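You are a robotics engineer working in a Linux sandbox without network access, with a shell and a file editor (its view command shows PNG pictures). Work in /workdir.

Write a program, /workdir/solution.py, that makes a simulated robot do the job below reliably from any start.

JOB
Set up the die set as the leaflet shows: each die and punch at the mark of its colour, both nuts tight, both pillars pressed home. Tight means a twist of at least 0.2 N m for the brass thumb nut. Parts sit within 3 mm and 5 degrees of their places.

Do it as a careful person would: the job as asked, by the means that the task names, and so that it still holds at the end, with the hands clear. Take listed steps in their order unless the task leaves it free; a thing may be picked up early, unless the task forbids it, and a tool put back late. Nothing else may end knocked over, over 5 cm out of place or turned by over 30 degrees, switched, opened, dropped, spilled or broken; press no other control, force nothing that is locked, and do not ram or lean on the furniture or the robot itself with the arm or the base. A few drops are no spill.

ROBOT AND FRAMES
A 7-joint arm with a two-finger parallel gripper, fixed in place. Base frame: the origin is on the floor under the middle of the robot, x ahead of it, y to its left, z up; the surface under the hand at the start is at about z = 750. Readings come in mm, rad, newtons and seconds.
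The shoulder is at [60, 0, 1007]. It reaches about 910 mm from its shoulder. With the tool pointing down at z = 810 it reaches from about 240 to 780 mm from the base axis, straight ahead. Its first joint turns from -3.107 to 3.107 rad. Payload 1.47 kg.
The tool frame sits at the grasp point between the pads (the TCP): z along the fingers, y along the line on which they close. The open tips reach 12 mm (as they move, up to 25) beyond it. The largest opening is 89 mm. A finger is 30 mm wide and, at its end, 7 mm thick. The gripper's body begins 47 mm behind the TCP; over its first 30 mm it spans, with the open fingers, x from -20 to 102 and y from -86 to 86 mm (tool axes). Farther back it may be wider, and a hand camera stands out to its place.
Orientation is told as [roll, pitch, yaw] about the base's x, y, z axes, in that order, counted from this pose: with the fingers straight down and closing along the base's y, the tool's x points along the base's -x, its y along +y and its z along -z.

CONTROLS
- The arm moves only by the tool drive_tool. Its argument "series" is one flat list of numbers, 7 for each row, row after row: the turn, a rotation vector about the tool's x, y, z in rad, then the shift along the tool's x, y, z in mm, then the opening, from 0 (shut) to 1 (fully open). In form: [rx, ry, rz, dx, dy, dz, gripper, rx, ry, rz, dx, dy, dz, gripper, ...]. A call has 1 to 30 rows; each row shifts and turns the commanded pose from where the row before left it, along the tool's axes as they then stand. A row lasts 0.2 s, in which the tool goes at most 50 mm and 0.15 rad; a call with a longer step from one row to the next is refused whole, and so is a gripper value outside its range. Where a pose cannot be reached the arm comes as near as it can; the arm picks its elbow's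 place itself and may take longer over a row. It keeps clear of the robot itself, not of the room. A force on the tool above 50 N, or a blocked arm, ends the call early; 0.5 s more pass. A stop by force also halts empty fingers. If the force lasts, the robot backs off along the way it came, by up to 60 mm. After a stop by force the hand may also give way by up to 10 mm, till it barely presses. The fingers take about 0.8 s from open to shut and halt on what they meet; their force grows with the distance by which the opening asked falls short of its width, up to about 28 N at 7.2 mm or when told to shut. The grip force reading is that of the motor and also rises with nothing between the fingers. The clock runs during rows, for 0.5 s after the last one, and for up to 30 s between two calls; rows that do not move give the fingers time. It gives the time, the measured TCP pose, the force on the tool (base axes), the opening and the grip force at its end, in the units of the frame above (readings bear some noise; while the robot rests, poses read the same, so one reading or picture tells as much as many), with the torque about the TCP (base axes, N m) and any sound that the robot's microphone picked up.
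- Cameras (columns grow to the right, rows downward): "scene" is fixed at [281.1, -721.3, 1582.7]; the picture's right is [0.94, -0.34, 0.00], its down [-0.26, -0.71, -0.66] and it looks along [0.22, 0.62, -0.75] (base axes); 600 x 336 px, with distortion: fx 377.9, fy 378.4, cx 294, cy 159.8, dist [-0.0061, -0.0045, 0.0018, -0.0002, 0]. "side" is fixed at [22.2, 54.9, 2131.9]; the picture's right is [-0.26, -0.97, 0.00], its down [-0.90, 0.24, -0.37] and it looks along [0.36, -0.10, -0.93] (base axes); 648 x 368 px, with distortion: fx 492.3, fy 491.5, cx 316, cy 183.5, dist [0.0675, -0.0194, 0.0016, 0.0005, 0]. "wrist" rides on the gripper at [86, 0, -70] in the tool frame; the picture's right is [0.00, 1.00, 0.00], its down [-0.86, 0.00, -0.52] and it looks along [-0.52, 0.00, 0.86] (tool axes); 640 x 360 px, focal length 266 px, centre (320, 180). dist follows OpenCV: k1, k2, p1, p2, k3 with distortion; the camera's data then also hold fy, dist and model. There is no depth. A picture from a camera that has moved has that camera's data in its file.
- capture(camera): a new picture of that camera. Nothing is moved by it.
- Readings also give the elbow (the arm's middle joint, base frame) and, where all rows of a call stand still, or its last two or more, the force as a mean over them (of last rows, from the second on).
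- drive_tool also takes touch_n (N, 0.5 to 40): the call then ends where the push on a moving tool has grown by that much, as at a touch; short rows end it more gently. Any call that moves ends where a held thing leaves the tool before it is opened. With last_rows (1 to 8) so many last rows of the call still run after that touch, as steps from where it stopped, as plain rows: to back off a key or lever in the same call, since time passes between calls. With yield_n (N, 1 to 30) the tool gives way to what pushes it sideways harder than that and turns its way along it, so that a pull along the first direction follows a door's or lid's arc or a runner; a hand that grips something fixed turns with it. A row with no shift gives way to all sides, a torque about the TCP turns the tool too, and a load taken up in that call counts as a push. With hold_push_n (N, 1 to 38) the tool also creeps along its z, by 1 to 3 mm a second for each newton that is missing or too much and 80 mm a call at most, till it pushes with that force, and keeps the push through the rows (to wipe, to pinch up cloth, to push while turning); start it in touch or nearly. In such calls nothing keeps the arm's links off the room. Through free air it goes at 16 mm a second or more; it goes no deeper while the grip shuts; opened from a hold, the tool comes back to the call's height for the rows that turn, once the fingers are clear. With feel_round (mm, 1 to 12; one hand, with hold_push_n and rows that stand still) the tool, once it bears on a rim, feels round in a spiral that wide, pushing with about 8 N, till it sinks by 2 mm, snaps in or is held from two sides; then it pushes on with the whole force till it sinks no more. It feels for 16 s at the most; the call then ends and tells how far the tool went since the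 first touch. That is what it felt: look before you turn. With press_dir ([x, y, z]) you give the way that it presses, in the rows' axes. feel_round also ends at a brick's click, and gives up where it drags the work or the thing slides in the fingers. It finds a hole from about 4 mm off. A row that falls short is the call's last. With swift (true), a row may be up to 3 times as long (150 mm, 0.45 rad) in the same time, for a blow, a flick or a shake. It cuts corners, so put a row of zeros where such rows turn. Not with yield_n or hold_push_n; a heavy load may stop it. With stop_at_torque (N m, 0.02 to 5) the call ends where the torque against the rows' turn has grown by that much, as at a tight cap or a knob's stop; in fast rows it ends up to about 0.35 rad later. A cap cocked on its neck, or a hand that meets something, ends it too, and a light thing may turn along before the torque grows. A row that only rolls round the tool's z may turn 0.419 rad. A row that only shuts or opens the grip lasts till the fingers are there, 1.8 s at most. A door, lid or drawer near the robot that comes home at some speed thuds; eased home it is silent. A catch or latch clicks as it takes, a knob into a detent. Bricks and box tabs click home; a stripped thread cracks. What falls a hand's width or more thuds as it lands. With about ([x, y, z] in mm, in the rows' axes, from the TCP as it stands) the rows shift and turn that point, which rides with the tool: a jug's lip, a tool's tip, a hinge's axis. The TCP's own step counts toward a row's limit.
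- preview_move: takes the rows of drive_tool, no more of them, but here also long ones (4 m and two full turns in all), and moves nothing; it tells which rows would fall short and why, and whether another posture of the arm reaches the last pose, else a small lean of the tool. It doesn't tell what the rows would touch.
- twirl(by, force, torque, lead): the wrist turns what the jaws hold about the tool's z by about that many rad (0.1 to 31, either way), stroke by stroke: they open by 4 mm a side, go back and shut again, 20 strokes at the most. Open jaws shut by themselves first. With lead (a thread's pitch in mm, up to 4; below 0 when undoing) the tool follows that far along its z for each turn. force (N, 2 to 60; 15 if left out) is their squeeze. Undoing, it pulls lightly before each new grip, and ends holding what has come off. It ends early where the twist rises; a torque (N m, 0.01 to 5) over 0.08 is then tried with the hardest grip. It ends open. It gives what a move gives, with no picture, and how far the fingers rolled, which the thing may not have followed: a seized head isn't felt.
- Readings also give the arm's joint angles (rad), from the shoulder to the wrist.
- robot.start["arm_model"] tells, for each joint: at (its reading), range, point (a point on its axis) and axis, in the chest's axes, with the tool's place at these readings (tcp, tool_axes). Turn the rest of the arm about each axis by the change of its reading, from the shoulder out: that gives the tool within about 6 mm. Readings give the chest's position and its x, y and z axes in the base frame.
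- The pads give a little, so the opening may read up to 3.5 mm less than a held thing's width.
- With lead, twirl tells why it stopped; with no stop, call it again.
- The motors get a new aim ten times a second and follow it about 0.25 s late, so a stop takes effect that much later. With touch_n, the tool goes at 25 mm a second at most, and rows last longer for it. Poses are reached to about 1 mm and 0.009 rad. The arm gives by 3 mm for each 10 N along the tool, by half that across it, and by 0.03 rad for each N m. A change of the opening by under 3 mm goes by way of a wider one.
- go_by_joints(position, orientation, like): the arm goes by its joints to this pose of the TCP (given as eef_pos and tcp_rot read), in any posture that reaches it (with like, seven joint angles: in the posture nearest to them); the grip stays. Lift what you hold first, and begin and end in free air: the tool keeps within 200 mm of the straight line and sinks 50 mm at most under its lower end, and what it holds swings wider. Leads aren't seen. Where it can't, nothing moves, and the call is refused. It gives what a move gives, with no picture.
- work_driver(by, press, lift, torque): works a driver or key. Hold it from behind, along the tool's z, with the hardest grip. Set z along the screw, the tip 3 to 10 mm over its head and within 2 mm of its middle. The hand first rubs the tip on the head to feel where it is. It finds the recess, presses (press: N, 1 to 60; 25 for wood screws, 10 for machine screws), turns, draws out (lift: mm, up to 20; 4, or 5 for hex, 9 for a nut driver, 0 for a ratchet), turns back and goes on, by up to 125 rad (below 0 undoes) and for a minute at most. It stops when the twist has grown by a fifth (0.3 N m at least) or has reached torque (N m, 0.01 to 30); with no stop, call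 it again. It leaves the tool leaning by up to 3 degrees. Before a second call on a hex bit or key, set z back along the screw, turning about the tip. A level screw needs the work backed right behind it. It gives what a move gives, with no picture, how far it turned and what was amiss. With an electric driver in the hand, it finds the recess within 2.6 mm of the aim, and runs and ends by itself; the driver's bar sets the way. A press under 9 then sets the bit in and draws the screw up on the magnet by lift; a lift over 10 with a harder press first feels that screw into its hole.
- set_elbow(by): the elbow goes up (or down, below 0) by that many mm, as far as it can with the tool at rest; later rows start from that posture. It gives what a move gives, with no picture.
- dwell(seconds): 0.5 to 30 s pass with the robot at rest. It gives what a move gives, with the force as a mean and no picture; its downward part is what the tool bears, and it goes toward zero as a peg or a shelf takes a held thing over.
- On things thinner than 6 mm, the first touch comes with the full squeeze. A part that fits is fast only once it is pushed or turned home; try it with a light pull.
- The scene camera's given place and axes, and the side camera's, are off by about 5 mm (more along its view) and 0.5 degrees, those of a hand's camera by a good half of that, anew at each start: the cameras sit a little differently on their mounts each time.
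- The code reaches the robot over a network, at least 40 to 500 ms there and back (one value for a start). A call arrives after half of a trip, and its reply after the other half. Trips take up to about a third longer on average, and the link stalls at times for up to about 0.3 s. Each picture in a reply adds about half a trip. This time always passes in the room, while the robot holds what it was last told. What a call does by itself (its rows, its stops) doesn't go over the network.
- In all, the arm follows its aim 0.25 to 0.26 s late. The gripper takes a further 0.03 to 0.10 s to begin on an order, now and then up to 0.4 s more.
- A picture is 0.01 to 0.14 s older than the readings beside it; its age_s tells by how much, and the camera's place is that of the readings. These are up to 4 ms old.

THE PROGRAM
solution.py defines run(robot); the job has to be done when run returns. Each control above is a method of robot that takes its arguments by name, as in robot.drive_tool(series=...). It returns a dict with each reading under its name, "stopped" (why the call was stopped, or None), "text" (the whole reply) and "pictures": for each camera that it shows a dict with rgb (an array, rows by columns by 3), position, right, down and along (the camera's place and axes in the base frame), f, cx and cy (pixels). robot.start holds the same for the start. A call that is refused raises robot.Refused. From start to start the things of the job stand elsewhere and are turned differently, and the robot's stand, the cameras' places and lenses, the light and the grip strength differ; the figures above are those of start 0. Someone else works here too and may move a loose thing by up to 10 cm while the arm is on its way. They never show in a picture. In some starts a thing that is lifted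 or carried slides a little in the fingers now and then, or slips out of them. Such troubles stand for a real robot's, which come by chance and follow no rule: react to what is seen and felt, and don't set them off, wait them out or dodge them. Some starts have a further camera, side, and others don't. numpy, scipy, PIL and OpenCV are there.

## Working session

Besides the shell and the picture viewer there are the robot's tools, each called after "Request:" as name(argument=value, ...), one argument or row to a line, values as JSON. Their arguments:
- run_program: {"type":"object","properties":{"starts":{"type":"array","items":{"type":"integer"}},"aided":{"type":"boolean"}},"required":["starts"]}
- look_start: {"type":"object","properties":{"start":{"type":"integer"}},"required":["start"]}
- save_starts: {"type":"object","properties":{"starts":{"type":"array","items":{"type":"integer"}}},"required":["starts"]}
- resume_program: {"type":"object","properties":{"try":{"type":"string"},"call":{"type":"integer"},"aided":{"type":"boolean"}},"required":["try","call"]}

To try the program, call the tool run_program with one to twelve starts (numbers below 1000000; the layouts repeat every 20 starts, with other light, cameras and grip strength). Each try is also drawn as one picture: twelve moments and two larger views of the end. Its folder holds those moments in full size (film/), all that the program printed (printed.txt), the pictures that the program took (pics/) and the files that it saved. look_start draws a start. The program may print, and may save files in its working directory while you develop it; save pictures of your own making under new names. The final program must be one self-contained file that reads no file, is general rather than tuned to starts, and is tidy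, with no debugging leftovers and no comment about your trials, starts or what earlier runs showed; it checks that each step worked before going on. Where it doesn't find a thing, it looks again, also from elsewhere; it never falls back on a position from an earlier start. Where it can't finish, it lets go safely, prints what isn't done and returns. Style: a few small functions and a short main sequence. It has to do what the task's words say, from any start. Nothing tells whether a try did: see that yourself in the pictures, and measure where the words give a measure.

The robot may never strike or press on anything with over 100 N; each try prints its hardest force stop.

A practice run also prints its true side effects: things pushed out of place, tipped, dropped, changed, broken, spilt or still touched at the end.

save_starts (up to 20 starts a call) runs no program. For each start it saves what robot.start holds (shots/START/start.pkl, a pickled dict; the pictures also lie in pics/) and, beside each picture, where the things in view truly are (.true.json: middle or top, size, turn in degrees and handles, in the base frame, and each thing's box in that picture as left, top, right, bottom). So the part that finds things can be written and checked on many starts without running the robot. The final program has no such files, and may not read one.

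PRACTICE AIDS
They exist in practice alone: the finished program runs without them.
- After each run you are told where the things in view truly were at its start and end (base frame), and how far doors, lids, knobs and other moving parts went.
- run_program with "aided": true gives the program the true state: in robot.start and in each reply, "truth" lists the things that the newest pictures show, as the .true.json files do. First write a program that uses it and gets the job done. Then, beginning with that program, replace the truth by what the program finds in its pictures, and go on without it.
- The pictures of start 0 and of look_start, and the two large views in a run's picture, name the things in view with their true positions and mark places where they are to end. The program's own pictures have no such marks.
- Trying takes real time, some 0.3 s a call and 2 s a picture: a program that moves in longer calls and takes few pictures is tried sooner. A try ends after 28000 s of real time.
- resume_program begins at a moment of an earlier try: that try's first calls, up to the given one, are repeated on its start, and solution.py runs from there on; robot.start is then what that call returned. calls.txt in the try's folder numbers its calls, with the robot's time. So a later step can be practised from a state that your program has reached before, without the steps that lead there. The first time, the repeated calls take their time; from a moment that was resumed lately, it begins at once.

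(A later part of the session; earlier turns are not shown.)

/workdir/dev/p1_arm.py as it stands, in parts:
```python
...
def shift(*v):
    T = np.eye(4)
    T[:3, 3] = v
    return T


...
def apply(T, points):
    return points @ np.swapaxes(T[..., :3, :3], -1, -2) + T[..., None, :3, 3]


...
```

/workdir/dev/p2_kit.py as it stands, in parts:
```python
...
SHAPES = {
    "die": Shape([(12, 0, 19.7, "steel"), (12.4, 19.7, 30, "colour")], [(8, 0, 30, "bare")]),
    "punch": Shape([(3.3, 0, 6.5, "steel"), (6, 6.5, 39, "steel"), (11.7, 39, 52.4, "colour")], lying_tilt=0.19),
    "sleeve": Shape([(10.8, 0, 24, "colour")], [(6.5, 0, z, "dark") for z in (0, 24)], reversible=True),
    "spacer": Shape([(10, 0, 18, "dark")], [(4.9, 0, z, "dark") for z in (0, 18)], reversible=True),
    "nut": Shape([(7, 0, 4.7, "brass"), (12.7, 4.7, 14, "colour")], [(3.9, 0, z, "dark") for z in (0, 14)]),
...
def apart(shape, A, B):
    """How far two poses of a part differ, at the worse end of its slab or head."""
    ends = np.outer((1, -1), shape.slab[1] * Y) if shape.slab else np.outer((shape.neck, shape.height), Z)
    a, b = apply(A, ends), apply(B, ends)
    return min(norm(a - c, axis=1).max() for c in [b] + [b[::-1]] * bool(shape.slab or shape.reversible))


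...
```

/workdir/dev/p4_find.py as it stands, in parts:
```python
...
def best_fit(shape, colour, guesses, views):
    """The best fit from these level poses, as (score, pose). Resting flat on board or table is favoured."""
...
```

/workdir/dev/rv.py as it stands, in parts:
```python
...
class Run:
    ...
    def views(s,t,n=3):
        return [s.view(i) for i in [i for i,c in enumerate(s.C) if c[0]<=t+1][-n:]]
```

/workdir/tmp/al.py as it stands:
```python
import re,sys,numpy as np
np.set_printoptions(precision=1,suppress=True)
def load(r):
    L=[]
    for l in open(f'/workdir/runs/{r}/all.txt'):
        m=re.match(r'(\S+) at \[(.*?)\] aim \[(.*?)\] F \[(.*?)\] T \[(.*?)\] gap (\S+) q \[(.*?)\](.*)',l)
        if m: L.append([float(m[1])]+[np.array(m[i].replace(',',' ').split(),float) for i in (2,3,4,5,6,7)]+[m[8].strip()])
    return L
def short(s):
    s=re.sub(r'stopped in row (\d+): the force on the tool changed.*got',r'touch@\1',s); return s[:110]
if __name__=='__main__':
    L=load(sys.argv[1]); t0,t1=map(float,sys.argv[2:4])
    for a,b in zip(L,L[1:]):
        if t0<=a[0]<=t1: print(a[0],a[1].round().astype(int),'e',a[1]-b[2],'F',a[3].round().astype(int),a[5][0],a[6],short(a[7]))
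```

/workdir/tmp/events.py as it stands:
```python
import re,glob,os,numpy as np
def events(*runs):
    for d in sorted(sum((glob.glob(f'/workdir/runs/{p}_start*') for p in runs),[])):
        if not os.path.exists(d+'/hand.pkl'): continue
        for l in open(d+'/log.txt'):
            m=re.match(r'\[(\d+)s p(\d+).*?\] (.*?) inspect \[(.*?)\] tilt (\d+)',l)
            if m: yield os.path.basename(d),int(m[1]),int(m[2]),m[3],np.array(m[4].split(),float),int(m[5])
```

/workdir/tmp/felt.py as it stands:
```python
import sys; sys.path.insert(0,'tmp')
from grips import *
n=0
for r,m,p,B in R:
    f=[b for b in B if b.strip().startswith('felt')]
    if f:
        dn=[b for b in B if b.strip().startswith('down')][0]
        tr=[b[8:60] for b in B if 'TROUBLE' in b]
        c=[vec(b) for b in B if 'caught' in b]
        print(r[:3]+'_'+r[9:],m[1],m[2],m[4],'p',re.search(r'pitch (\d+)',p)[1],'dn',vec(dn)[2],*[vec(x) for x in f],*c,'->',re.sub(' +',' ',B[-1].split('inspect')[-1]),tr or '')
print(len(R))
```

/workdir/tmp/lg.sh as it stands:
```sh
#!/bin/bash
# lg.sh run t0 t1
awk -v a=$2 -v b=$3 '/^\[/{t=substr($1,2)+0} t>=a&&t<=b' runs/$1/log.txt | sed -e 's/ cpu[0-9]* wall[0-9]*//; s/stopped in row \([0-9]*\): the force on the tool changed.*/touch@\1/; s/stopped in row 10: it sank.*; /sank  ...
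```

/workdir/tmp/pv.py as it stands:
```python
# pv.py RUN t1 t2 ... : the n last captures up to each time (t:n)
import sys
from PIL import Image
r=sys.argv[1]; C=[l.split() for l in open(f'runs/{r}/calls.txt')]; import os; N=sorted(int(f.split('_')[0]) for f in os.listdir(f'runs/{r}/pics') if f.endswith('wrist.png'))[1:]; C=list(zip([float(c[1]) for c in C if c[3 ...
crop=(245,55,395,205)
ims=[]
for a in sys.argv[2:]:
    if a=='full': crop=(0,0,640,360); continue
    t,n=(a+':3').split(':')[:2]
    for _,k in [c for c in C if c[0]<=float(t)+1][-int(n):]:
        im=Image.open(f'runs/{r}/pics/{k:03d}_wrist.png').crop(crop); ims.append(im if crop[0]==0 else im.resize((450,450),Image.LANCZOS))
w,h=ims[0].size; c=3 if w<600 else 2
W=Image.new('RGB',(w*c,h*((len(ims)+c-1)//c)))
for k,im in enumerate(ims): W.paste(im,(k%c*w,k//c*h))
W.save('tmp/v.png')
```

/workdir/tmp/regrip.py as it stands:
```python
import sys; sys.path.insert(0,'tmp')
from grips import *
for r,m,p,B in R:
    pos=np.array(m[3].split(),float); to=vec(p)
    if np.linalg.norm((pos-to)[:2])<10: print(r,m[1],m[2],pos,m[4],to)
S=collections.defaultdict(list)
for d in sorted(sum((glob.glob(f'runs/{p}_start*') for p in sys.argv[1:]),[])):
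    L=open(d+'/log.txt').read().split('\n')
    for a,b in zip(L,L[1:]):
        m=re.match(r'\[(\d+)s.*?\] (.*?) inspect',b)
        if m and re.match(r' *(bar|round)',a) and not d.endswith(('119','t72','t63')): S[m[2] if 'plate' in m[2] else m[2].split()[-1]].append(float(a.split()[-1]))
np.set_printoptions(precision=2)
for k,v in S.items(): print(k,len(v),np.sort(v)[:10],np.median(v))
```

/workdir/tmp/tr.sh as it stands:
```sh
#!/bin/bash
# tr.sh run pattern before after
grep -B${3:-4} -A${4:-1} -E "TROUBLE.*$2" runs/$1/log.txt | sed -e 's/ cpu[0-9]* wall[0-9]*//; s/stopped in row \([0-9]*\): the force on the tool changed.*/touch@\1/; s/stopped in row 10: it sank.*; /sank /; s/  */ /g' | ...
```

Request:
run_program(
  starts=[130,132,134,136,138,139,140,141,142,145,147],
)

```text
start 130: the program ran to its end; ended at 2396 s after 1097 calls; force stops 0; side effects: none; picture: runs/029_start130/film.png
truly, at the start (base frame, mm): red die middle [527.0, 265.0, 777.0], turned -90.0 degrees; stripper sleeve middle [782.0, 245.0, 762.0], turned -46.0 degrees; red punch middle [734.0, 242.0, 771.0], turned -170.0 degrees; yellow die middle [474.0, 184.0, 777.0], turned -36.0 degrees; stripper sleeve middle [438.0, 364.0, 762.0], turned -66.0 degrees; yellow punch middle [655.0, 327.0, 788.0], turned -49.0 degrees; green die middle [435.0, 310.0, 765.0], turned 52.0 degrees; stripper sleeve middle [539.0, 344.0, 774.0], turned -79.0 degrees; green punch middle [652.0, 143.0, 788.0], turned 174.0 degrees; blue die middle [446.0, 260.0, 763.0], turned -92.0 degrees; stripper sleeve middle [607.0, 381.0, 760.0], turned -4.0 degrees; blue punch middle [647.0, 278.0, 788.0], turned -1.0 degrees; guide plate middle [524.0, -327.0, 778.0], turned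 -90.0 degrees; spacer ring middle [746.0, -288.0, 771.0], turned -12.0 degrees; spacer ring middle [432.0, -335.0, 759.0], turned 88.0 degrees; striker plate middle [425.0, 3.0, 780.0], turned -42.0 degrees
truly, at the end (base frame, mm): red die middle [662.0, 9.0, 783.0], turned -155.0 degrees; stripper sleeve middle [662.0, 9.0, 828.0], turned 3.0 degrees; red punch middle [662.0, 9.0, 827.0], turned -169.0 degrees; yellow die middle [662.0, -27.0, 783.0], turned 84.0 degrees; stripper sleeve middle [661.0, -27.0, 828.0], turned -137.0 degrees; yellow punch middle [662.0, -27.0, 827.0], turned -128.0 degrees; green die middle [662.0, -63.0, 783.0], turned -31.0 degrees; stripper sleeve middle [662.0, -63.0, 828.0], turned -155.0 degrees; green punch middle [662.0, -63.0, 827.0], turned 124.0 degrees; blue die middle [662.0, -99.0, 783.0], turned 13.0 degrees; stripper sleeve middle [662.0, -99.0, 828.0], turned 92.0 degrees; blue punch middle [662.0, -99.0, 827.0], turned -77.0 degrees; guide plate middle [662.0, -46.0, 812.0], turned -90.0 degrees; spacer ring middle [662.0, -134.0, 795.0], turned -12.0 degrees; spacer ring middle [662.0, 43.0, 795.0], turned 3.0 degrees; striker plate middle [662.0, -45.0, 875.0], turned -90.0 degrees
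yellow die: the grip missed
The die set is put together.

start 132: the program ran to its end; ended at 2464 s after 1243 calls; force stops 0; side effects: none; picture: runs/029_start132/film.png
truly, at the start (base frame, mm): red die middle [527.0, 315.0, 777.0], turned -90.0 degrees; stripper sleeve middle [784.0, 333.0, 760.0], turned -94.0 degrees; red punch middle [660.0, 270.0, 771.0], turned 4.0 degrees; yellow die middle [446.0, 240.0, 765.0], turned -65.0 degrees; stripper sleeve middle [585.0, -38.0, 774.0], turned -1.0 degrees; yellow punch middle [584.0, 371.0, 788.0], turned -105.0 degrees; green die middle [439.0, 335.0, 762.0], turned 89.0 degrees; stripper sleeve middle [663.0, 434.0, 760.0], turned 10.0 degrees; green punch middle [697.0, 205.0, 788.0], turned -90.0 degrees; blue die middle [545.0, 275.0, 777.0], turned 95.0 degrees; stripper sleeve middle [487.0, 207.0, 774.0], turned -5.0 degrees; blue punch middle [697.0, 315.0, 788.0], turned -90.0 degrees; guide plate middle [524.0, -277.0, 778.0], turned -90.0 degrees; spacer ring middle [576.0, -129.0, 771.0], turned -74.0 degrees; spacer ring middle [427.0, -293.0, 759.0], turned -22.0 degrees; striker plate middle [524.0, 5.0, 791.0], turned -90.0 degrees
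truly, at the end (base frame, mm): red die middle [662.0, 58.0, 783.0], turned -170.0 degrees; stripper sleeve middle [662.0, -50.0, 828.0], turned -112.0 degrees; red punch middle [662.0, 59.0, 827.0], turned -111.0 degrees; yellow die middle [662.0, 23.0, 783.0], turned -146.0 degrees; stripper sleeve middle [662.0, 22.0, 828.0], turned -68.0 degrees; yellow punch middle [662.0, 22.0, 827.0], turned 175.0 degrees; green die middle [662.0, -13.0, 783.0], turned -89.0 degrees; stripper sleeve middle [662.0, -14.0, 828.0], turned -39.0 degrees; green punch middle [662.0, -14.0, 827.0], turned -173.0 degrees; blue die middle [662.0, -49.0, 783.0], turned 16.0 degrees; stripper sleeve middle [662.0, 59.0, 828.0], turned 72.0 degrees; blue punch middle [662.0, -49.0, 827.0], turned 170.0 degrees; guide plate middle [662.0, 4.0, 812.0], turned -90.0 degrees; spacer ring middle [662.0, -83.0, 795.0], turned 22.0 degrees; spacer ring middle [662.0, 93.0, 795.0], turned -103.0 degrees; striker plate middle [662.0, 4.0, 875.0], turned -90.0 degrees
spacer: the grip missed
sleeve: stopped in row 1: the held thing left the tool; the commanded pose is now the measured one
red punch: the fingers met something
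The die set is put together.

start 134: the program ran to its end; ended at 2475 s after 1198 calls; force stops 0; side effects: none; picture: runs/029_start134/film.png
truly, at the start (base frame, mm): red die middle [515.0, 325.0, 777.0], turned -105.0 degrees; stripper sleeve middle [426.0, 125.0, 762.0], turned -107.0 degrees; red punch middle [737.0, 250.0, 771.0], turned -169.0 degrees; yellow die middle [433.0, 205.0, 763.0], turned 90.0 degrees; stripper sleeve middle [752.0, 371.0, 774.0], turned -43.0 degrees; yellow punch middle [590.0, 416.0, 776.0], turned 31.0 degrees; green die middle [523.0, 390.0, 777.0], turned -65.0 degrees; stripper sleeve middle [450.0, 301.0, 760.0], turned -90.0 degrees; green punch middle [738.0, 191.0, 788.0], turned 21.0 degrees; blue die middle [553.0, 271.0, 777.0], turned -138.0 degrees; stripper sleeve middle [427.0, 286.0, 762.0], turned -174.0 degrees; blue punch middle [669.0, 309.0, 788.0], turned -63.0 degrees; guide plate middle [524.0, -277.0, 778.0], turned -90.0 degrees; spacer ring middle [441.0, -115.0, 759.0], turned -93.0 degrees; spacer ring middle [654.0, -267.0, 771.0], turned 81.0 degrees; striker plate middle [444.0, -11.0, 781.0], turned -12.0 degrees
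truly, at the end (base frame, mm): red die middle [662.0, 59.0, 783.0], turned 175.0 degrees; stripper sleeve middle [662.0, 23.0, 828.0], turned -174.0 degrees; red punch middle [663.0, 59.0, 827.0], turned 23.0 degrees; yellow die middle [662.0, 23.0, 783.0], turned 79.0 degrees; stripper sleeve middle [662.0, 59.0, 828.0], turned -1.0 degrees; yellow punch middle [662.0, 23.0, 827.0], turned -44.0 degrees; green die middle [662.0, -13.0, 783.0], turned -145.0 degrees; stripper sleeve middle [662.0, -13.0, 828.0], turned 178.0 degrees; green punch middle [662.0, -13.0, 827.0], turned 85.0 degrees; blue die middle [662.0, -49.0, 783.0], turned 140.0 degrees; stripper sleeve middle [662.0, -49.0, 828.0], turned -81.0 degrees; blue punch middle [662.0, -49.0, 827.0], turned 5.0 degrees; guide plate middle [662.0, 5.0, 812.0], turned -90.0 degrees; spacer ring middle [662.0, 94.0, 795.0], turned 5.0 degrees; striker plate middle [662.0, 5.0, 875.0], turned -90.0 degrees; brass thumb nut middle [662.0, 93.0, 823.0], turned 122.0 degrees
nut: the grip missed
red punch: stopped in row 30: the held thing left the tool; the commanded pose is now the measured one
The die set is put together.

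start 136: the program ran to its end; ended at 2468 s after 1119 calls; force stops 0; side effects: none; picture: runs/029_start136/film.png
truly, at the start (base frame, mm): red die middle [527.0, 265.0, 777.0], turned -90.0 degrees; stripper sleeve middle [476.0, -38.0, 774.0], turned -102.0 degrees; red punch middle [697.0, 210.0, 788.0], turned -90.0 degrees; yellow die middle [430.0, 162.0, 765.0], turned 23.0 degrees; stripper sleeve middle [775.0, 334.0, 762.0], turned 152.0 degrees; yellow punch middle [620.0, 331.0, 788.0], turned 41.0 degrees; green die middle [450.0, 283.0, 765.0], turned -156.0 degrees; stripper sleeve middle [575.0, 134.0, 774.0], turned -88.0 degrees; green punch middle [675.0, 132.0, 788.0], turned -61.0 degrees; blue die middle [552.0, 212.0, 777.0], turned 90.0 degrees; stripper sleeve middle [667.0, 379.0, 760.0], turned 4.0 degrees; blue punch middle [697.0, 265.0, 788.0], turned -90.0 degrees; guide plate middle [524.0, -327.0, 778.0], turned -90.0 degrees; spacer ring middle [772.0, -308.0, 759.0], turned -168.0 degrees; spacer ring middle [659.0, -275.0, 771.0], turned 5.0 degrees; striker plate middle [524.0, -45.0, 791.0], turned -90.0 degrees
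truly, at the end (base frame, mm): red die middle [662.0, 9.0, 783.0], turned -154.0 degrees; stripper sleeve middle [662.0, -27.0, 828.0], turned -173.0 degrees; red punch middle [662.0, 9.0, 827.0], turned -87.0 degrees; yellow die middle [662.0, -27.0, 783.0], turned -59.0 degrees; stripper sleeve middle [662.0, 9.0, 828.0], turned -152.0 degrees; yellow punch middle [662.0, -27.0, 827.0], turned -39.0 degrees; green die middle [662.0, -64.0, 783.0], turned 119.0 degrees; stripper sleeve middle [662.0, -63.0, 828.0], turned -158.0 degrees; green punch middle [662.0, -63.0, 827.0], turned -30.0 degrees; blue die middle [662.0, -100.0, 783.0], turned 13.0 degrees; stripper sleeve middle [662.0, -99.0, 828.0], turned 47.0 degrees; blue punch middle [662.0, -99.0, 827.0], turned 166.0 degrees; guide plate middle [662.0, -45.0, 812.0], turned -90.0 degrees; spacer ring middle [663.0, 43.0, 795.0], turned 147.0 degrees; spacer ring middle [662.0, -133.0, 795.0], turned -67.0 degrees; striker plate middle [662.0, -45.0, 875.0], turned 90.0 degrees
green die: the grip missed
The die set is put together.

start 138: the program ran to its end; ended at 1964 s after 949 calls; force stops 0; side effects: none; picture: runs/029_start138/film.png
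truly, at the start (base frame, mm): red die middle [527.0, 315.0, 777.0], turned -90.0 degrees; stripper sleeve middle [449.0, 409.0, 762.0], turned -69.0 degrees; red punch middle [763.0, 292.0, 765.0], turned -110.0 degrees; yellow die middle [589.0, 210.0, 777.0], turned 22.0 degrees; stripper sleeve middle [746.0, 24.0, 774.0], turned 22.0 degrees; yellow punch middle [656.0, 429.0, 776.0], turned 78.0 degrees; green die middle [432.0, 363.0, 763.0], turned 91.0 degrees; stripper sleeve middle [563.0, 106.0, 774.0], turned -56.0 degrees; green punch middle [697.0, 205.0, 788.0], turned -90.0 degrees; blue die middle [545.0, 270.0, 777.0], turned 112.0 degrees; stripper sleeve middle [751.0, 421.0, 762.0], turned 72.0 degrees; blue punch middle [751.0, 342.0, 788.0], turned -58.0 degrees; guide plate middle [524.0, -277.0, 778.0], turned -90.0 degrees; spacer ring middle [453.0, -145.0, 759.0], turned 90.0 degrees; spacer ring middle [533.0, -114.0, 771.0], turned -119.0 degrees; striker plate middle [456.0, 153.0, 781.0], turned -84.0 degrees
truly, at the end (base frame, mm): red die middle [662.0, 59.0, 783.0], turned -146.0 degrees; stripper sleeve middle [662.0, -49.0, 828.0], turned -141.0 degrees; red punch middle [662.0, 59.0, 827.0], turned -147.0 degrees; yellow die middle [662.0, 22.0, 783.0], turned -58.0 degrees; stripper sleeve middle [662.0, -13.0, 828.0], turned -18.0 degrees; yellow punch middle [662.0, 23.0, 827.0], turned -24.0 degrees; green die middle [662.0, -13.0, 783.0], turned 166.0 degrees; stripper sleeve middle [662.0, 58.0, 828.0], turned 179.0 degrees; green punch middle [662.0, -14.0, 827.0], turned -171.0 degrees; blue die middle [662.0, -50.0, 783.0], turned 33.0 degrees; stripper sleeve middle [662.0, 23.0, 828.0], turned -47.0 degrees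; blue punch middle [662.0, -49.0, 827.0], turned -1.0 degrees; guide plate middle [662.0, 5.0, 812.0], turned -90.0 degrees; spacer ring middle [662.0, -83.0, 795.0], turned -121.0 degrees; spacer ring middle [662.0, 92.0, 795.0], turned 158.0 degrees; striker plate middle [662.0, 5.0, 875.0], turned -90.0 degrees
The die set is put together.

start 139: the program ran to its end; ended at 1794 s after 894 calls; force stops 0; side effects: none; picture: runs/029_start139/film.png
truly, at the start (base frame, mm): red die middle [500.0, 331.0, 777.0], turned 152.0 degrees; stripper sleeve middle [579.0, 175.0, 774.0], turned 162.0 degrees; red punch middle [647.0, 268.0, 771.0], turned -10.0 degrees; yellow die middle [528.0, 181.0, 777.0], turned -48.0 degrees; stripper sleeve middle [443.0, 301.0, 762.0], turned 12.0 degrees; yellow punch middle [741.0, 367.0, 788.0], turned 11.0 degrees; green die middle [627.0, 428.0, 765.0], turned -45.0 degrees; stripper sleeve middle [568.0, 333.0, 774.0], turned 35.0 degrees; green punch middle [670.0, 212.0, 788.0], turned 99.0 degrees; blue die middle [565.0, 244.0, 777.0], turned -117.0 degrees; stripper sleeve middle [569.0, 388.0, 774.0], turned 141.0 degrees; blue punch middle [720.0, 303.0, 788.0], turned 113.0 degrees; guide plate middle [524.0, -277.0, 778.0], turned -90.0 degrees; spacer ring middle [780.0, -216.0, 759.0], turned -148.0 degrees; spacer ring middle [655.0, -219.0, 771.0], turned -117.0 degrees; striker plate middle [444.0, 2.0, 777.0], turned 91.0 degrees
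truly, at the end (base frame, mm): red die middle [662.0, 58.0, 783.0], turned 89.0 degrees; stripper sleeve middle [662.0, 23.0, 828.0], turned 87.0 degrees; red punch middle [662.0, 58.0, 827.0], turned 12.0 degrees; yellow die middle [662.0, 23.0, 783.0], turned -132.0 degrees; stripper sleeve middle [662.0, -49.0, 828.0], turned 100.0 degrees; yellow punch middle [662.0, 22.0, 827.0], turned 74.0 degrees; green die middle [662.0, -14.0, 783.0], turned -135.0 degrees; stripper sleeve middle [662.0, -13.0, 828.0], turned -48.0 degrees; green punch middle [662.0, -14.0, 827.0], turned 24.0 degrees; blue die middle [663.0, -50.0, 783.0], turned 168.0 degrees; stripper sleeve middle [662.0, 59.0, 828.0], turned -133.0 degrees; blue punch middle [662.0, -49.0, 827.0], turned 164.0 degrees; guide plate middle [662.0, 4.0, 812.0], turned -90.0 degrees; spacer ring middle [662.0, 92.0, 795.0], turned -51.0 degrees; spacer ring middle [662.0, -84.0, 795.0], turned -32.0 degrees; striker plate middle [662.0, 5.0, 875.0], turned 90.0 degrees
The die set is put together.

start 140: the program ran to its end; ended at 2781 s after 1292 calls; force stops 0; side effects: none; picture: runs/029_start140/film.png
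truly, at the start (base frame, mm): red die middle [478.0, 194.0, 777.0], turned 62.0 degrees; stripper sleeve middle [748.0, 326.0, 762.0], turned -49.0 degrees; red punch middle [666.0, 170.0, 771.0], turned -23.0 degrees; yellow die middle [488.0, 75.0, 777.0], turned -6.0 degrees; stripper sleeve middle [742.0, 113.0, 774.0], turned 130.0 degrees; yellow punch middle [581.0, 328.0, 776.0], turned -116.0 degrees; green die middle [430.0, 251.0, 762.0], turned 90.0 degrees; stripper sleeve middle [644.0, 221.0, 774.0], turned -15.0 degrees; green punch middle [673.0, 104.0, 788.0], turned 75.0 degrees; blue die middle [544.0, 159.0, 777.0], turned -168.0 degrees; stripper sleeve middle [684.0, 317.0, 762.0], turned 65.0 degrees; blue punch middle [697.0, 215.0, 788.0], turned -90.0 degrees; guide plate middle [524.0, -377.0, 778.0], turned -90.0 degrees; spacer ring middle [432.0, -378.0, 759.0], turned 30.0 degrees; spacer ring middle [446.0, -164.0, 759.0], turned -55.0 degrees; striker plate middle [524.0, -95.0, 791.0], turned -90.0 degrees
truly, at the end (base frame, mm): red die middle [663.0, -41.0, 783.0], turned 3.0 degrees; stripper sleeve middle [662.0, -41.0, 828.0], turned -53.0 degrees; red punch middle [662.0, -41.0, 827.0], turned -127.0 degrees; yellow die middle [663.0, -77.0, 783.0], turned -95.0 degrees; stripper sleeve middle [662.0, -78.0, 828.0], turned -163.0 degrees; yellow punch middle [662.0, -77.0, 827.0], turned 161.0 degrees; green die middle [662.0, -113.0, 783.0], turned 37.0 degrees; stripper sleeve middle [662.0, -149.0, 828.0], turned 79.0 degrees; green punch middle [662.0, -113.0, 827.0], turned 2.0 degrees; blue die middle [662.0, -150.0, 783.0], turned 111.0 degrees; stripper sleeve middle [662.0, -113.0, 828.0], turned -79.0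 degrees; blue punch middle [662.0, -149.0, 827.0], turned -29.0 degrees; guide plate middle [662.0, -95.0, 812.0], turned -90.0 degrees; spacer ring middle [663.0, -7.0, 795.0], turned -68.0 degrees; spacer ring middle [662.0, -184.0, 795.0], turned 19.0 degrees; striker plate middle [662.0, -95.0, 875.0], turned 90.0 degrees
green die: stopped in row 7: the held thing left the tool; the commanded pose is now the measured one
spacer: stopped in row 1: the held thing left the tool; the commanded pose is now the measured one
blue punch: stopped in row 9: the held thing left the tool; the commanded pose is now the measured one
The die set is put together.

start 141: the program ran to its end; ended at 1851 s after 881 calls; force stops 0; side effects: none; picture: runs/029_start141/film.png
truly, at the start (base frame, mm): red die middle [474.0, 359.0, 777.0], turned 79.0 degrees; stripper sleeve middle [499.0, 476.0, 762.0], turned -96.0 degrees; red punch middle [629.0, 328.0, 771.0], turned 14.0 degrees; yellow die middle [441.0, 245.0, 762.0], turned -89.0 degrees; stripper sleeve middle [738.0, 399.0, 774.0], turned -175.0 degrees; yellow punch middle [690.0, 452.0, 788.0], turned -54.0 degrees; green die middle [580.0, 450.0, 777.0], turned -83.0 degrees; stripper sleeve middle [446.0, 86.0, 762.0], turned 119.0 degrees; green punch middle [673.0, 258.0, 788.0], turned -36.0 degrees; blue die middle [508.0, 315.0, 777.0], turned -74.0 degrees; stripper sleeve middle [440.0, 313.0, 762.0], turned 156.0 degrees; blue punch middle [675.0, 362.0, 788.0], turned 28.0 degrees; guide plate middle [524.0, -227.0, 778.0], turned -90.0 degrees; spacer ring middle [442.0, -40.0, 759.0], turned 94.0 degrees; spacer ring middle [747.0, -98.0, 771.0], turned 93.0 degrees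; striker plate middle [524.0, 55.0, 791.0], turned -90.0 degrees
truly, at the end (base frame, mm): red die middle [662.0, 109.0, 783.0], turned 2.0 degrees; stripper sleeve middle [661.0, 73.0, 828.0], turned 94.0 degrees; red punch middle [662.0, 109.0, 827.0], turned -170.0 degrees; yellow die middle [662.0, 73.0, 783.0], turned -171.0 degrees; stripper sleeve middle [662.0, 36.0, 828.0], turned 104.0 degrees; yellow punch middle [662.0, 73.0, 827.0], turned -150.0 degrees; green die middle [662.0, 37.0, 783.0], turned -165.0 degrees; stripper sleeve middle [661.0, 0.0, 828.0], turned 31.0 degrees; green punch middle [662.0, 36.0, 827.0], turned -116.0 degrees; blue die middle [662.0, 1.0, 783.0], turned -151.0 degrees; stripper sleeve middle [661.0, 109.0, 828.0], turned 67.0 degrees; blue punch middle [662.0, 0.0, 827.0], turned -83.0 degrees; guide plate middle [662.0, 55.0, 812.0], turned -90.0 degrees; spacer ring middle [662.0, -33.0, 795.0], turned 17.0 degrees; spacer ring middle [662.0, 144.0, 795.0], turned 22.0 degrees; striker plate middle [662.0, 55.0, 875.0], turned 90.0 degrees
The die set is put together.

start 142: the program ran to its end; ended at 2524 s after 1329 calls; force stops 0; side effects: none; picture: runs/029_start142/film.png
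truly, at the start (base frame, mm): red die middle [475.0, 277.0, 777.0], turned 166.0 degrees; stripper sleeve middle [675.0, 425.0, 762.0], turned -78.0 degrees; red punch middle [697.0, 260.0, 788.0], turned -90.0 degrees; yellow die middle [442.0, 150.0, 765.0], turned -163.0 degrees; stripper sleeve middle [743.0, 213.0, 774.0], turned -44.0 degrees; yellow punch middle [578.0, 419.0, 776.0], turned 93.0 degrees; green die middle [481.0, 378.0, 777.0], turned -146.0 degrees; stripper sleeve middle [473.0, 316.0, 774.0], turned -94.0 degrees; green punch middle [697.0, 205.0, 788.0], turned -90.0 degrees; blue die middle [527.0, 260.0, 777.0], turned -90.0 degrees; stripper sleeve middle [781.0, 411.0, 762.0], turned -123.0 degrees; blue punch middle [697.0, 315.0, 788.0], turned -90.0 degrees; guide plate middle [524.0, -277.0, 778.0], turned -90.0 degrees; spacer ring middle [767.0, -225.0, 759.0], turned 37.0 degrees; spacer ring middle [446.0, -167.0, 759.0], turned 8.0 degrees; striker plate middle [524.0, 5.0, 791.0], turned -90.0 degrees
truly, at the end (base frame, mm): red die middle [662.0, 58.0, 783.0], turned 169.0 degrees; stripper sleeve middle [662.0, -49.0, 828.0], turned -58.0 degrees; red punch middle [662.0, 59.0, 827.0], turned -114.0 degrees; yellow die middle [662.0, 23.0, 783.0], turned -161.0 degrees; stripper sleeve middle [662.0, 22.0, 828.0], turned -119.0 degrees; yellow punch middle [661.0, 22.0, 827.0], turned 11.0 degrees; green die middle [662.0, -14.0, 783.0], turned -79.0 degrees; stripper sleeve middle [662.0, -14.0, 828.0], turned -163.0 degrees; green punch middle [662.0, -14.0, 827.0], turned -166.0 degrees; blue die middle [662.0, -50.0, 783.0], turned -171.0 degrees; stripper sleeve middle [661.0, 59.0, 828.0], turned 124.0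 degrees; blue punch middle [662.0, -49.0, 827.0], turned 174.0 degrees; guide plate middle [662.0, 5.0, 812.0], turned -90.0 degrees; spacer ring middle [662.0, -84.0, 795.0], turned -39.0 degrees; spacer ring middle [662.0, 93.0, 795.0], turned -67.0 degrees; striker plate middle [662.0, 5.0, 875.0], turned -90.0 degrees
yellow die: the grip missed
yellow die: stopped in row 19: the held thing left the tool; the commanded pose is now the measured one
blue die: stopped in row 14: the held thing left the tool; the commanded pose is now the measured one
The die set is put together.

start 145: the program ran to its end; ended at 2517 s after 1401 calls; force stops 0; side effects: none; picture: runs/029_start145/film.png
truly, at the start (base frame, mm): red die middle [567.0, 248.0, 777.0], turned -16.0 degrees; stripper sleeve middle [738.0, 252.0, 774.0], turned -138.0 degrees; red punch middle [645.0, 166.0, 771.0], turned 62.0 degrees; yellow die middle [499.0, 127.0, 777.0], turned 105.0 degrees; stripper sleeve middle [581.0, 41.0, 774.0], turned 98.0 degrees; yellow punch middle [587.0, 299.0, 788.0], turned 102.0 degrees; green die middle [544.0, 388.0, 765.0], turned 166.0 degrees; stripper sleeve middle [769.0, 299.0, 762.0], turned 5.0 degrees; green punch middle [730.0, 134.0, 788.0], turned 17.0 degrees; blue die middle [431.0, 225.0, 762.0], turned 90.0 degrees; stripper sleeve middle [725.0, 367.0, 762.0], turned -100.0 degrees; blue punch middle [658.0, 278.0, 788.0], turned 45.0 degrees; guide plate middle [524.0, -327.0, 778.0], turned -90.0 degrees; spacer ring middle [731.0, -242.0, 771.0], turned -177.0 degrees; spacer ring middle [445.0, -341.0, 759.0], turned 84.0 degrees; striker plate middle [524.0, -45.0, 791.0], turned -90.0 degrees
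truly, at the end (base frame, mm): red die middle [662.0, 9.0, 783.0], turned -87.0 degrees; stripper sleeve middle [662.0, 10.0, 828.0], turned 139.0 degrees; red punch middle [662.0, 10.0, 827.0], turned 179.0 degrees; yellow die middle [662.0, -27.0, 783.0], turned 23.0 degrees; stripper sleeve middle [663.0, -99.0, 828.0], turned 17.0 degrees; yellow punch middle [662.0, -27.0, 827.0], turned 34.0 degrees; green die middle [662.0, -63.0, 783.0], turned 82.0 degrees; stripper sleeve middle [662.0, -27.0, 828.0], turned -33.0 degrees; green punch middle [662.0, -62.0, 827.0], turned -60.0 degrees; blue die middle [662.0, -99.0, 783.0], turned 81.0 degrees; stripper sleeve middle [661.0, -62.0, 828.0], turned 55.0 degrees; blue punch middle [662.0, -99.0, 827.0], turned -26.0 degrees; guide plate middle [662.0, -44.0, 812.0], turned -90.0 degrees; spacer ring middle [662.0, -132.0, 795.0], turned 157.0 degrees; spacer ring middle [662.0, 42.0, 795.0], turned -168.0 degrees; striker plate middle [663.0, -45.0, 875.0], turned -90.0 degrees
red die: stopped in row 13: the held thing left the tool; the commanded pose is now the measured one
spacer: stopped in row 8: the held thing left the tool; the commanded pose is now the measured one
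spacer: stopped in row 23: the held thing left the tool; the commanded pose is now the measured one
blue punch: stopped in row 16: the held thing left the tool; the commanded pose is now the measured one
The die set is put together.

start 147: the program ran to its end; ended at 2910 s after 1650 calls; force stops 0; side effects: none; picture: runs/029_start147/film.png
truly, at the start (base frame, mm): red die middle [527.0, 315.0, 777.0], turned -90.0 degrees; stripper sleeve middle [429.0, 211.0, 762.0], turned -80.0 degrees; red punch middle [697.0, 260.0, 788.0], turned -90.0 degrees; yellow die middle [498.0, 218.0, 777.0], turned -110.0 degrees; stripper sleeve middle [683.0, 422.0, 760.0], turned -177.0 degrees; yellow punch middle [775.0, 408.0, 759.0], turned -57.0 degrees; green die middle [544.0, 432.0, 763.0], turned -180.0 degrees; stripper sleeve middle [447.0, 62.0, 762.0], turned -113.0 degrees; green punch middle [691.0, 181.0, 788.0], turned -11.0 degrees; blue die middle [433.0, 279.0, 762.0], turned 90.0 degrees; stripper sleeve middle [645.0, 385.0, 774.0], turned -7.0 degrees; blue punch middle [753.0, 323.0, 788.0], turned -150.0 degrees; guide plate middle [524.0, -277.0, 778.0], turned -90.0 degrees; spacer ring middle [737.0, -231.0, 771.0], turned -88.0 degrees; spacer ring middle [575.0, -276.0, 771.0], turned 116.0 degrees; striker plate middle [431.0, -42.0, 781.0], turned 20.0 degrees
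truly, at the end (base frame, mm): red die middle [663.0, 59.0, 783.0], turned 161.0 degrees; stripper sleeve middle [662.0, 23.0, 828.0], turned -149.0 degrees; red punch middle [662.0, 59.0, 827.0], turned 167.0 degrees; yellow die middle [662.0, 23.0, 783.0], turned 161.0 degrees; stripper sleeve middle [662.0, -49.0, 828.0], turned -88.0 degrees; yellow punch middle [662.0, 23.0, 827.0], turned 79.0 degrees; green die middle [663.0, -14.0, 783.0], turned -33.0 degrees; stripper sleeve middle [662.0, -14.0, 828.0], turned 167.0 degrees; green punch middle [662.0, -14.0, 827.0], turned -109.0 degrees; blue die middle [662.0, -49.0, 783.0], turned -56.0 degrees; stripper sleeve middle [662.0, 59.0, 828.0], turned -97.0 degrees; blue punch middle [662.0, -49.0, 827.0], turned -99.0 degrees; guide plate middle [662.0, 5.0, 812.0], turned -90.0 degrees; spacer ring middle [663.0, 92.0, 795.0], turned -13.0 degrees; spacer ring middle [662.0, -84.0, 795.0], turned 32.0 degrees; striker plate middle [662.0, 4.0, 875.0], turned -90.0 degrees
green die: stopped in row 1: the held thing left the tool; the commanded pose is now the measured one
green die: stopped in row 8: the held thing left the tool; the commanded pose is now the measured one
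red die: stopped in row 15: the held thing left the tool; the commanded pose is now the measured one
spacer: stopped in row 9: the held thing left the tool; the commanded pose is now the measured one
sleeve: stopped in row 12: the held thing left the tool; the commanded pose is now the measured one
The die set is put together.
```

```bash
cd /workdir; cp -r dev tmp/dev_bak29; for d in runs/029_start*; do echo -n "$(basename $d | sed 's/start//') "; grep -h " pressed " $d/log.txt | sed -e 's/ F \[.*//; s/ *pressed \(.\)[a-z]* [0-9.]*/\1/; s/  */ /g' | tr '\n' ' '; grep -c twirl $d/log.txt | tr '\n' ' '; grep -E "GONE|FLIP" $d/log.txt | cut -c1-20 | tr '\n' ' '; echo; done; python3 tmp/felt.py 029; python3 tmp/regrip.py 029; python3 tmp/grips.py 029 | tail -n +10; tmp/tr.sh 029_start132 "(sleeve|punch)" 3 4;  tmp/tr.sh 029_start140 "spacer" 3 4; tmp/tr.sh 029_start147 "green" 3 4; tmp/tr.sh 029_start134 "punch" 3 4
```

```text
029_130 T [ 0.4 0.3 -0.3] T [ 0.7 -1.2 -0.3] 7 
029_132 T [ 0.5 -0.3 -0.6] T [ 1.3 -0.3 -1. ] 6 
029_134 T [ 0.7 -0. 0.1] T [ 0.9 -0.5 -0.1] 7 
029_136 T [ 0.2 1. -0.2] T [-0.4 -1. -0.2] 6 
029_138 T [ 0.7 0.1 -0.1] T [ 0.4 -1.3 0.1] 5 
029_139 T [ 1.3 0.1 -0.3] T [ 0.2 -1. -0.3] 6 
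029_140 T [1.9 0.9 0.1] T [ 1.2 -0.2 0. ] 9 GONE red punch 
029_141 T [0.2 0.4 0.1] T [ 0.3 -0. 0.1] 5 
029_142 T [ 1.1 0.3 -0.1] T [ 1.1 -0.2 -0.1] 6 FLIPPED [-1.777, -0. 
029_145 T [ 1. -0.8 -1. ] T [ 1.4 -1.9 -0.9] 6 
029_147 T [ 1.2 -0.1 -0.3] T [ 0.5 -0. -0.6] 6 FLIPPED [1.607, -0.1 FLIPPED [1.634, -0.1 
029_130 880 nut 0 p 0 dn 2.3 [ 2.2 -0.1 -2. ] ->  [ 0.2 88.1 74.1] tilt 0 
029_134 2324 striker plate 4 p 5 dn 2.7 [-0.8  0.1  2.9] [ 0.7 -2.1  2.8] ->  [ 0.8 -1.9 103.4] tilt 0 
029_136 1307 nut 0 p 0 dn 2.0 [ 0.6 -0.2  1.1] ->  [ 0.1 -87.8 74.4] tilt 0 
029_140 229 green die 90 p 40 dn 8.2 [ 1.1  5.  -0.6] ->  [ -1.8 -17.4 27.4] tilt 10 
029_140 922 spacer 0 p 0 dn 32.0 [0.9 1.  2. ] ->  [ 0.6 87.7 35.8] tilt 0 
029_140 2422 green punch 0 p 0 dn 2.9 [ 0.6  2.3 -0.1] ->  [ 0.2 -17.7 51.4] tilt 0 
273
029_start134 2412 striker plate [  0.8  -1.9 103.4] 0 [  0.   0. 104.]
029_start140 294 green die [ -1.8 -17.4  27.4] 10 [  0. -18.  18.]
029_start142 2156 sleeve [ -1.6 -51.2  68.3] 14 [ -0. -54.  66.]
029_start147 267 green die [-124.8  145.1   24.6] 90 [-120.  140.   12.]
die 120 [0.67 0.67 0.68 0.68 0.69 0.69 0.7  0.7  0.71 0.71] 0.82
spacer 60 [0.58 0.58 0.6  0.61 0.63 0.66 0.66 0.69 0.69 0.69] 0.795
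guide plate 22 [0.64 0.73 0.73 0.73 0.73 0.73 0.76 0.77 0.77 0.78] 0.79
nut 70 [0.6  0.63 0.64 0.65 0.66 0.67 0.68 0.68 0.71 0.72] 0.835
pillar 46 [0.63 0.64 0.65 0.68 0.69 0.69 0.7  0.72 0.72 0.73] 0.805
sleeve 97 [0.7  0.71 0.71 0.71 0.72 0.72 0.72 0.72 0.72 0.72] 0.86
punch 101 [0.59 0.62 0.62 0.66 0.67 0.67 0.68 0.68 0.68 0.68] 0.83
striker plate 23 [0.65 0.67 0.68 0.68 0.69 0.69 0.7  0.71 0.71 0.72] 0.73
('spacer', 20.0) 24 [18.1 18.3 18.3 18.3 18.4 18.4 18.4 18.4] 18.5 [20.  20.  20.1]
touch at take
029_start130 389 yellow die 0  plan 0.8 w 24.8 pitch 0.0 lean 0.0 0.0 to [0.1 0.1 0.5] False ['yellow die the grip missed']
029_start132 543 spacer 0  plan 0.3 w 20 pitch 0.0 lean 0.0 0.0 to [ [-0.3 -0.4  0.9] False ['spacer the grip missed']
029_start132 2007 red punch 79  plan 9.2 w 23.4 pitch 55.0 lean 24.0 55.0 [-0.2  0.5  3. ] True ['red punch the fingers met something']
029_start134 652 nut 0  plan 0.4 w 25.4 pitch 0.0 lean 0.0 0.0 to [-0.1  0.4  0.8] False ['nut the grip missed']
029_start136 342 green die 0  plan 0.8 w 24.8 pitch 0.0 lean 0.0 0.0 to [0.5 0.7 0.9] False ['green die the grip missed']
029_start142 276 yellow die 0  plan 0.9 w 24.8 pitch 0.0 lean 0.0 0.0 to [-0.1  0.2  0.2] False ['yellow die the grip missed']
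[1657s p156] sleeve inspect [133.4 327.8 9.6] tilt 90
 plan 9.8 w 21.6 pitch 60.0 lean 30.0 60.0 to [-120. 310. 15.] 1.0
 at take 1671.4 [0.3 0.7 0.6] F [0.4 0.1 0.1] gap 28.5 
TROUBLE sleeve stopped in row 1: the held thing left the tool; the commanded pose is now the measured one
 trouble 1688.9 [-134.6 326.4 125.1] F [-0.9 -0.2 0.2] gap 0.0 
 round sleeve 0.89
 round sleeve 0.92
[1728s p163] sleeve inspect [-140.8 330.6 23. ] tilt 90
--
[2007s p203] red punch inspect [ 0.4 291.1 15.6] tilt 79
 plan 9.2 w 23.4 pitch 55.0 lean 24.0 55.0 to [ 0. 54. 51.] 1.0
 at take 2020.9 [-0.2 0.5 3. ] F [ 0.8 -0.1 -0.7] gap 31.0 touch@10
TROUBLE red punch the fingers met something
 trouble 2020.9 [-11.2 244.8 49. ] F [ 0.8 -0.1 -0.7] gap 31.0 touch@10
 round red punch 0.81
[2045s p206] red punch inspect [ 0.4 291.5 16.6] tilt 79
 round red punch 0.81
[756s p96] spacer inspect [-229.9 -282.9 0.2] tilt 0
 plan 0.2 w 20 pitch 0.0 lean 0.0 0.0 to [ 0. 88. 36.] 1.0
 at take 765.7 [-0.4 0.1 0.1] F [-0.3 0. 0.5] gap 27.0 
TROUBLE spacer stopped in row 1: the held thing left the tool; the commanded pose is now the measured one
 trouble 771.4 [-228.4 -283.2 60.8] F [ 1.2 0.7 -0.1] gap 0.0 
 round spacer 0.2
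 lumps dark [([-229.0, -288.0, 9.0], {'spacer': 0.89}), ([-140.0, -225.0, 32.0], {'spacer': 0.4}), ([-138.0, -299.0, 32.0], {'spacer': 0.32})]
 round spacer 0.91
[267s p40] green die inspect [-124.8 145.1 24.6] tilt 90
 plan 8.4 w 24.8 pitch 60.0 lean 30.0 60.0 to [-120. 140. 12.] 1.0
 at take 279.8 [-0.2 -0.2 0.2] F [-0.6 -0.4 -0.1] gap 31.4 
TROUBLE green die stopped in row 1: the held thing left the tool; the commanded pose is now the measured one
 trouble 294.4 [-126.6 158.2 125.4] F [ 0.4 0.3 -0.4] gap 0.0 
 round green die 0
 lumps green [([-121.0, 138.0, 37.0], {'die': 0.82})]
FLIPPED [1.607, -0.192, -1.576, 2.379, 0.511, 0.668, -0.581]
--
[439s p72] green die inspect [-121.2 138.4 12. ] tilt 0
 plan 1.3 w 24.8 pitch 0.0 lean 0.0 0.0 to [ 0. -18. 18.] 1.0
 at take 447.4 [-0.6 -0.1 0.2] F [ 0.1 -1.2 0. ] gap 32.0 
TROUBLE green die stopped in row 8: the held thing left the tool; the commanded pose is now the measured one
 trouble 453.9 [-93.5 99.9 141.7] F [-0.1 0.7 0.7] gap 0.0 
 round green die 0
 lumps green [([-120.0, 140.0, 37.0], {'die': 0.86})]
FLIPPED [1.634, -0.173, -1.599, 2.374, 0.536, 0.677, -0.59]
[1885s p175] red punch inspect [ 79.3 219.6 16.6] tilt 79
 plan 15.5 w 12 pitch 80.0 lean 10.0 1.0 to [-120. 285.7 16.6] 0.2
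 at take 1897.6 [ 0.5 -0.3 0.5] F [0.3 0.8 0.8] gap 20.0 
TROUBLE red punch stopped in row 30: the held thing left the tool; the commanded pose is now the measured one
 trouble 1908.8 [-105.7 270.2 139.8] F [-0.3 0.2 -0.1] gap 0.1 
 round red punch 0
 lumps red [([-74.0, 268.0, 25.0], {'punch': 0.87}), ([-37.0, 56.0, 44.0], {'punch': 0.33})]
 round red punch 0.86
```

```bash
cd /workdir; tmp/lg.sh 029_start134 2320 2480; python3 tmp/al.py 029_start134 2345 2400; tmp/lg.sh 029_start142 2100 2200; cat > tmp/t54.py <<'E'
import sys; sys.path.insert(0,'dev')
from rv import *
from events import events
np.set_printoptions(precision=1,suppress=True)
sh=SHAPES['striker plate']
for r,t,p,name,pos,tilt in events('026','029'):
    if name!='striker plate' or pos[2]<90: continue
    R=Run(r); V=R.views(t); s,T=best_fit(sh,'dark',[shift(0,0,104)],V)
    print(r,t,round(s,2),*(apply(T,np.outer((122,-122),Y))-np.array([[0,122,104],[0,-122,104]])),round(apart(sh,T,shift(0,0,104)),1))
E
OMP_NUM_THREADS=1 python3 tmp/t54.py;  python3 tmp/pv.py 029_start134 full 2412:2
```

```text
[2324s p234] striker plate inspect [-216.6 -16. 10.8] tilt 4
 plan 0.9 w 44 pitch 5.0 lean 1.0 5.0 to [ 0. 0. 104.] 1.0
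 at take 2339.3 [0.1 0.1 0.8] F [ 0.1 -0.3 0.8] gap 50.9 
 down 2353.9 [ 0.4 -0. 2.7] F [ 0.6 0.8 -1.6] gap 44.0 touch@12
 pushed 2357.3 [-0. 0.1 2.7] F [ 0.8 -0.6 -1.1] gap 44.0 
 felt 2375.3 [-0.8 0.1 2.9] F [ 1.2 0.2 -1.2] gap 44.0 
 felt 2393.2 [ 0.7 -2.1 2.8] F [ 0.3 1.3 -1.1] gap 44.0 
 bar 0.76
[2412s p237] striker plate inspect [ 0.8 -1.9 103.4] tilt 0
 plan 0.3 w 44 pitch 0.0 lean 0.0 0.0 to [ 0. 0. 104.] 1.0
 at take 2431.9 [-0.3 0.2 -0.2] F [-0.4 -0.4 0. ] gap 50.3 
 down 2443.9 [ 0.7 0.3 -0.5] F [-0.3 -0.4 -2.2] gap 44.2 touch@14
 bar 0.75
[2463s p240] striker plate inspect [ 0.3 0.2 103.3] tilt 0
2348.0 [  0  -1 186] e [-0.   0.5  0.5] F [ 1  0 -5] 44.0 [ 0.2  0.5 -0.3  1.5  0.2  1.2  1.4] 
2349.9 [  0  -1 164] e [0.1 0.6 0.4] F [ 0 -1 -6] 44.0 [ 0.2  0.5 -0.3  1.5  0.2  1.1  1.4] 
2350.8 [  0  -2 163] e [-0.1 -0.6 -0.2] F [ 0  0 -5] 44.0 [ 0.2  0.5 -0.3  1.5  0.2  1.1  1.4] 
2353.9 [  0  -2 133] e [0.4 0.  0.1] F [ 1  1 -2] 44.0 [ 0.2  0.5 -0.3  1.6  0.2  1.1  1.4] touch@12
2356.5 [  0  -2 133] e [0. 0. 0.] F [0 0 1] 44.0 [ 0.2  0.5 -0.3  1.6  0.2  1.1  1.4] 
2357.3 [  0  -2 133] e [0. 0. 0.] F [ 1 -1 -1] 44.0 [ 0.2  0.5 -0.3  1.6  0.2  1.1  1.4] 
2374.5 [ -1  -2 134] e [0. 0. 0.] F [0 0 3] 44.0 [ 0.2  0.5 -0.3  1.6  0.2  1.1  1.4] ['the tool went since the first touch: [-1.0, 0.2, -0.1]']
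2375.3 [ -1  -2 134] e [ 0.  -0.1  0. ] F [ 1  0 -1] 44.0 [ 0.2  0.5 -0.3  1.6  0.2  1.1  1.4] 
2392.4 [  1  -4 133] e [0. 0. 0.] F [0 0 3] 44.0 [ 0.2  0.5 -0.3  1.6  0.2  1.1  1.4] ['the tool went since the first touch: [1.9, -2.3, 0.0]']
2393.2 [  1  -4 133] e [0. 0. 0.] F [ 0  1 -1] 44.0 [ 0.2  0.5 -0.3  1.6  0.2  1.1  1.4] 
2394.0 [  1  -4 133] e [0.  0.1 0. ] F [ 0  0 -3] 44.0 [ 0.2  0.5 -0.3  1.6  0.2  1.1  1.4] 
2395.2 [  1  -4 134] e [0.  0.1 0.1] F [0 0 0] 49.0 [ 0.2  0.5 -0.3  1.6  0.2  1.1  1.4] 
2397.4 [  0  -4 164] e [-0.3  0.3  0.1] F [0 0 0] 49.0 [ 0.2  0.5 -0.3  1.5  0.2  1.1  1.4] 
[2107s p233] sleeve inspect [ 13. 420.1 0.2] tilt 0
 plan 1.0 w 21.6 pitch 25.0 lean 25.0 25.0 to [ 0. -54. 66.] 1.0
 at take 2117.3 [-0.1 0.2 -0.5] F [-0.2 0. -0.3] gap 28.9 
 down 2139.2 [-0.5 0.4 0.7] F [-0.3 0.5 -0.2] gap 20.6 touch@10
 round sleeve 0.73
[2156s p236] sleeve inspect [ -1.6 -51.2 68.3] tilt 14
 plan 0.9 w 21.6 pitch 0.0 lean 14.0 0.0 to [ -0. -54. 66.] 1.0
 at take 2166.6 [ 0.9 0.2 -0.3] F [-0.5 -1.3 0.3] gap 28.0 
 down 2184.8 [ 0.2 -0. -0.3] F [0.4 0. 0.5] gap 21.6 touch@11
 round sleeve 0.74
026_start100 2130 0.67 [-0.2 -0.8 -0.7] [-0.4 -0.8 -0.7] 1.2
026_start101 1812 0.69 [ 0.3  0.2 -0.7] [ 0.3  0.2 -0.7] 0.7
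026_start102 1926 0.74 [ 0.1 -0.5 -0.9] [-0.2 -0.5 -0.9] 1.1
026_start103 1921 0.68 [-0.2 -0.3 -1.8] [ 0.1 -0.3 -1.8] 1.8
026_start104 1855 0.66 [ 0.1 -0.  -1.4] [ 0.2 -0.  -1.4] 1.4
026_start105 1814 0.71 [ 0.5  0.3 -0.3] [ 0.5  0.3 -0.3] 0.7
026_start107 2522 0.71 [ 3.8  2.1 -1.3] [-1.9  2.1 -1.3] 4.8
026_start107 2618 0.7 [ 3.7  1.1 -1.3] [-3.1  1.1 -1.3] 4.5
026_start107 2675 0.71 [-1.2  0.6 -1.4] [ 0.3  0.6 -1.4] 2.0
026_start108 1820 0.72 [-0.4  0.4 -0.8] [ 0.6  0.4 -0.8] 1.1
026_start109 2234 0.71 [ 0.2  0.7 -1.3] [ 0.3  0.7 -1.3] 1.5
029_start130 2383 0.69 [-0.5 -0.3 -1.1] [-0.2 -0.3 -1.1] 1.3
029_start132 2452 0.7 [-0.5 -0.5 -1.4] [-0.2 -0.5 -1.4] 1.6
029_start134 2412 0.76 [-1.8 -2.  -0.4] [ 3.2 -1.9 -0.4] 4.1
029_start134 2463 0.73 [ 0.1  0.2 -0.4] [ 0.3  0.2 -0.4] 0.5
029_start136 2456 0.75 [ 0.8  0.  -0.8] [-0.3  0.  -0.8] 1.2
029_start138 1953 0.71 [-0.4  0.1 -0.9] [ 0.7  0.1 -0.9] 1.1
029_start139 1782 0.73 [-0.3  0.1 -1.6] [-0.3  0.1 -1.6] 1.6
029_start140 2768 0.72 [ 0.  -0.1 -0.4] [ 0.8 -0.1 -0.4] 1.0
029_start141 1840 0.7 [-0.6 -0.5 -1.2] [-0.3 -0.5 -1.2] 1.5
029_start142 2511 0.72 [-0.5 -0.5 -1.3] [-1.1 -0.5 -1.3] 1.8
029_start145 2503 0.67 [ 0.7  0.2 -1.3] [ 0.3  0.2 -1.3] 1.5
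029_start147 2899 0.73 [-0.4 -0.6 -1.1] [ 0.5 -0.6 -1.1] 1.4
```

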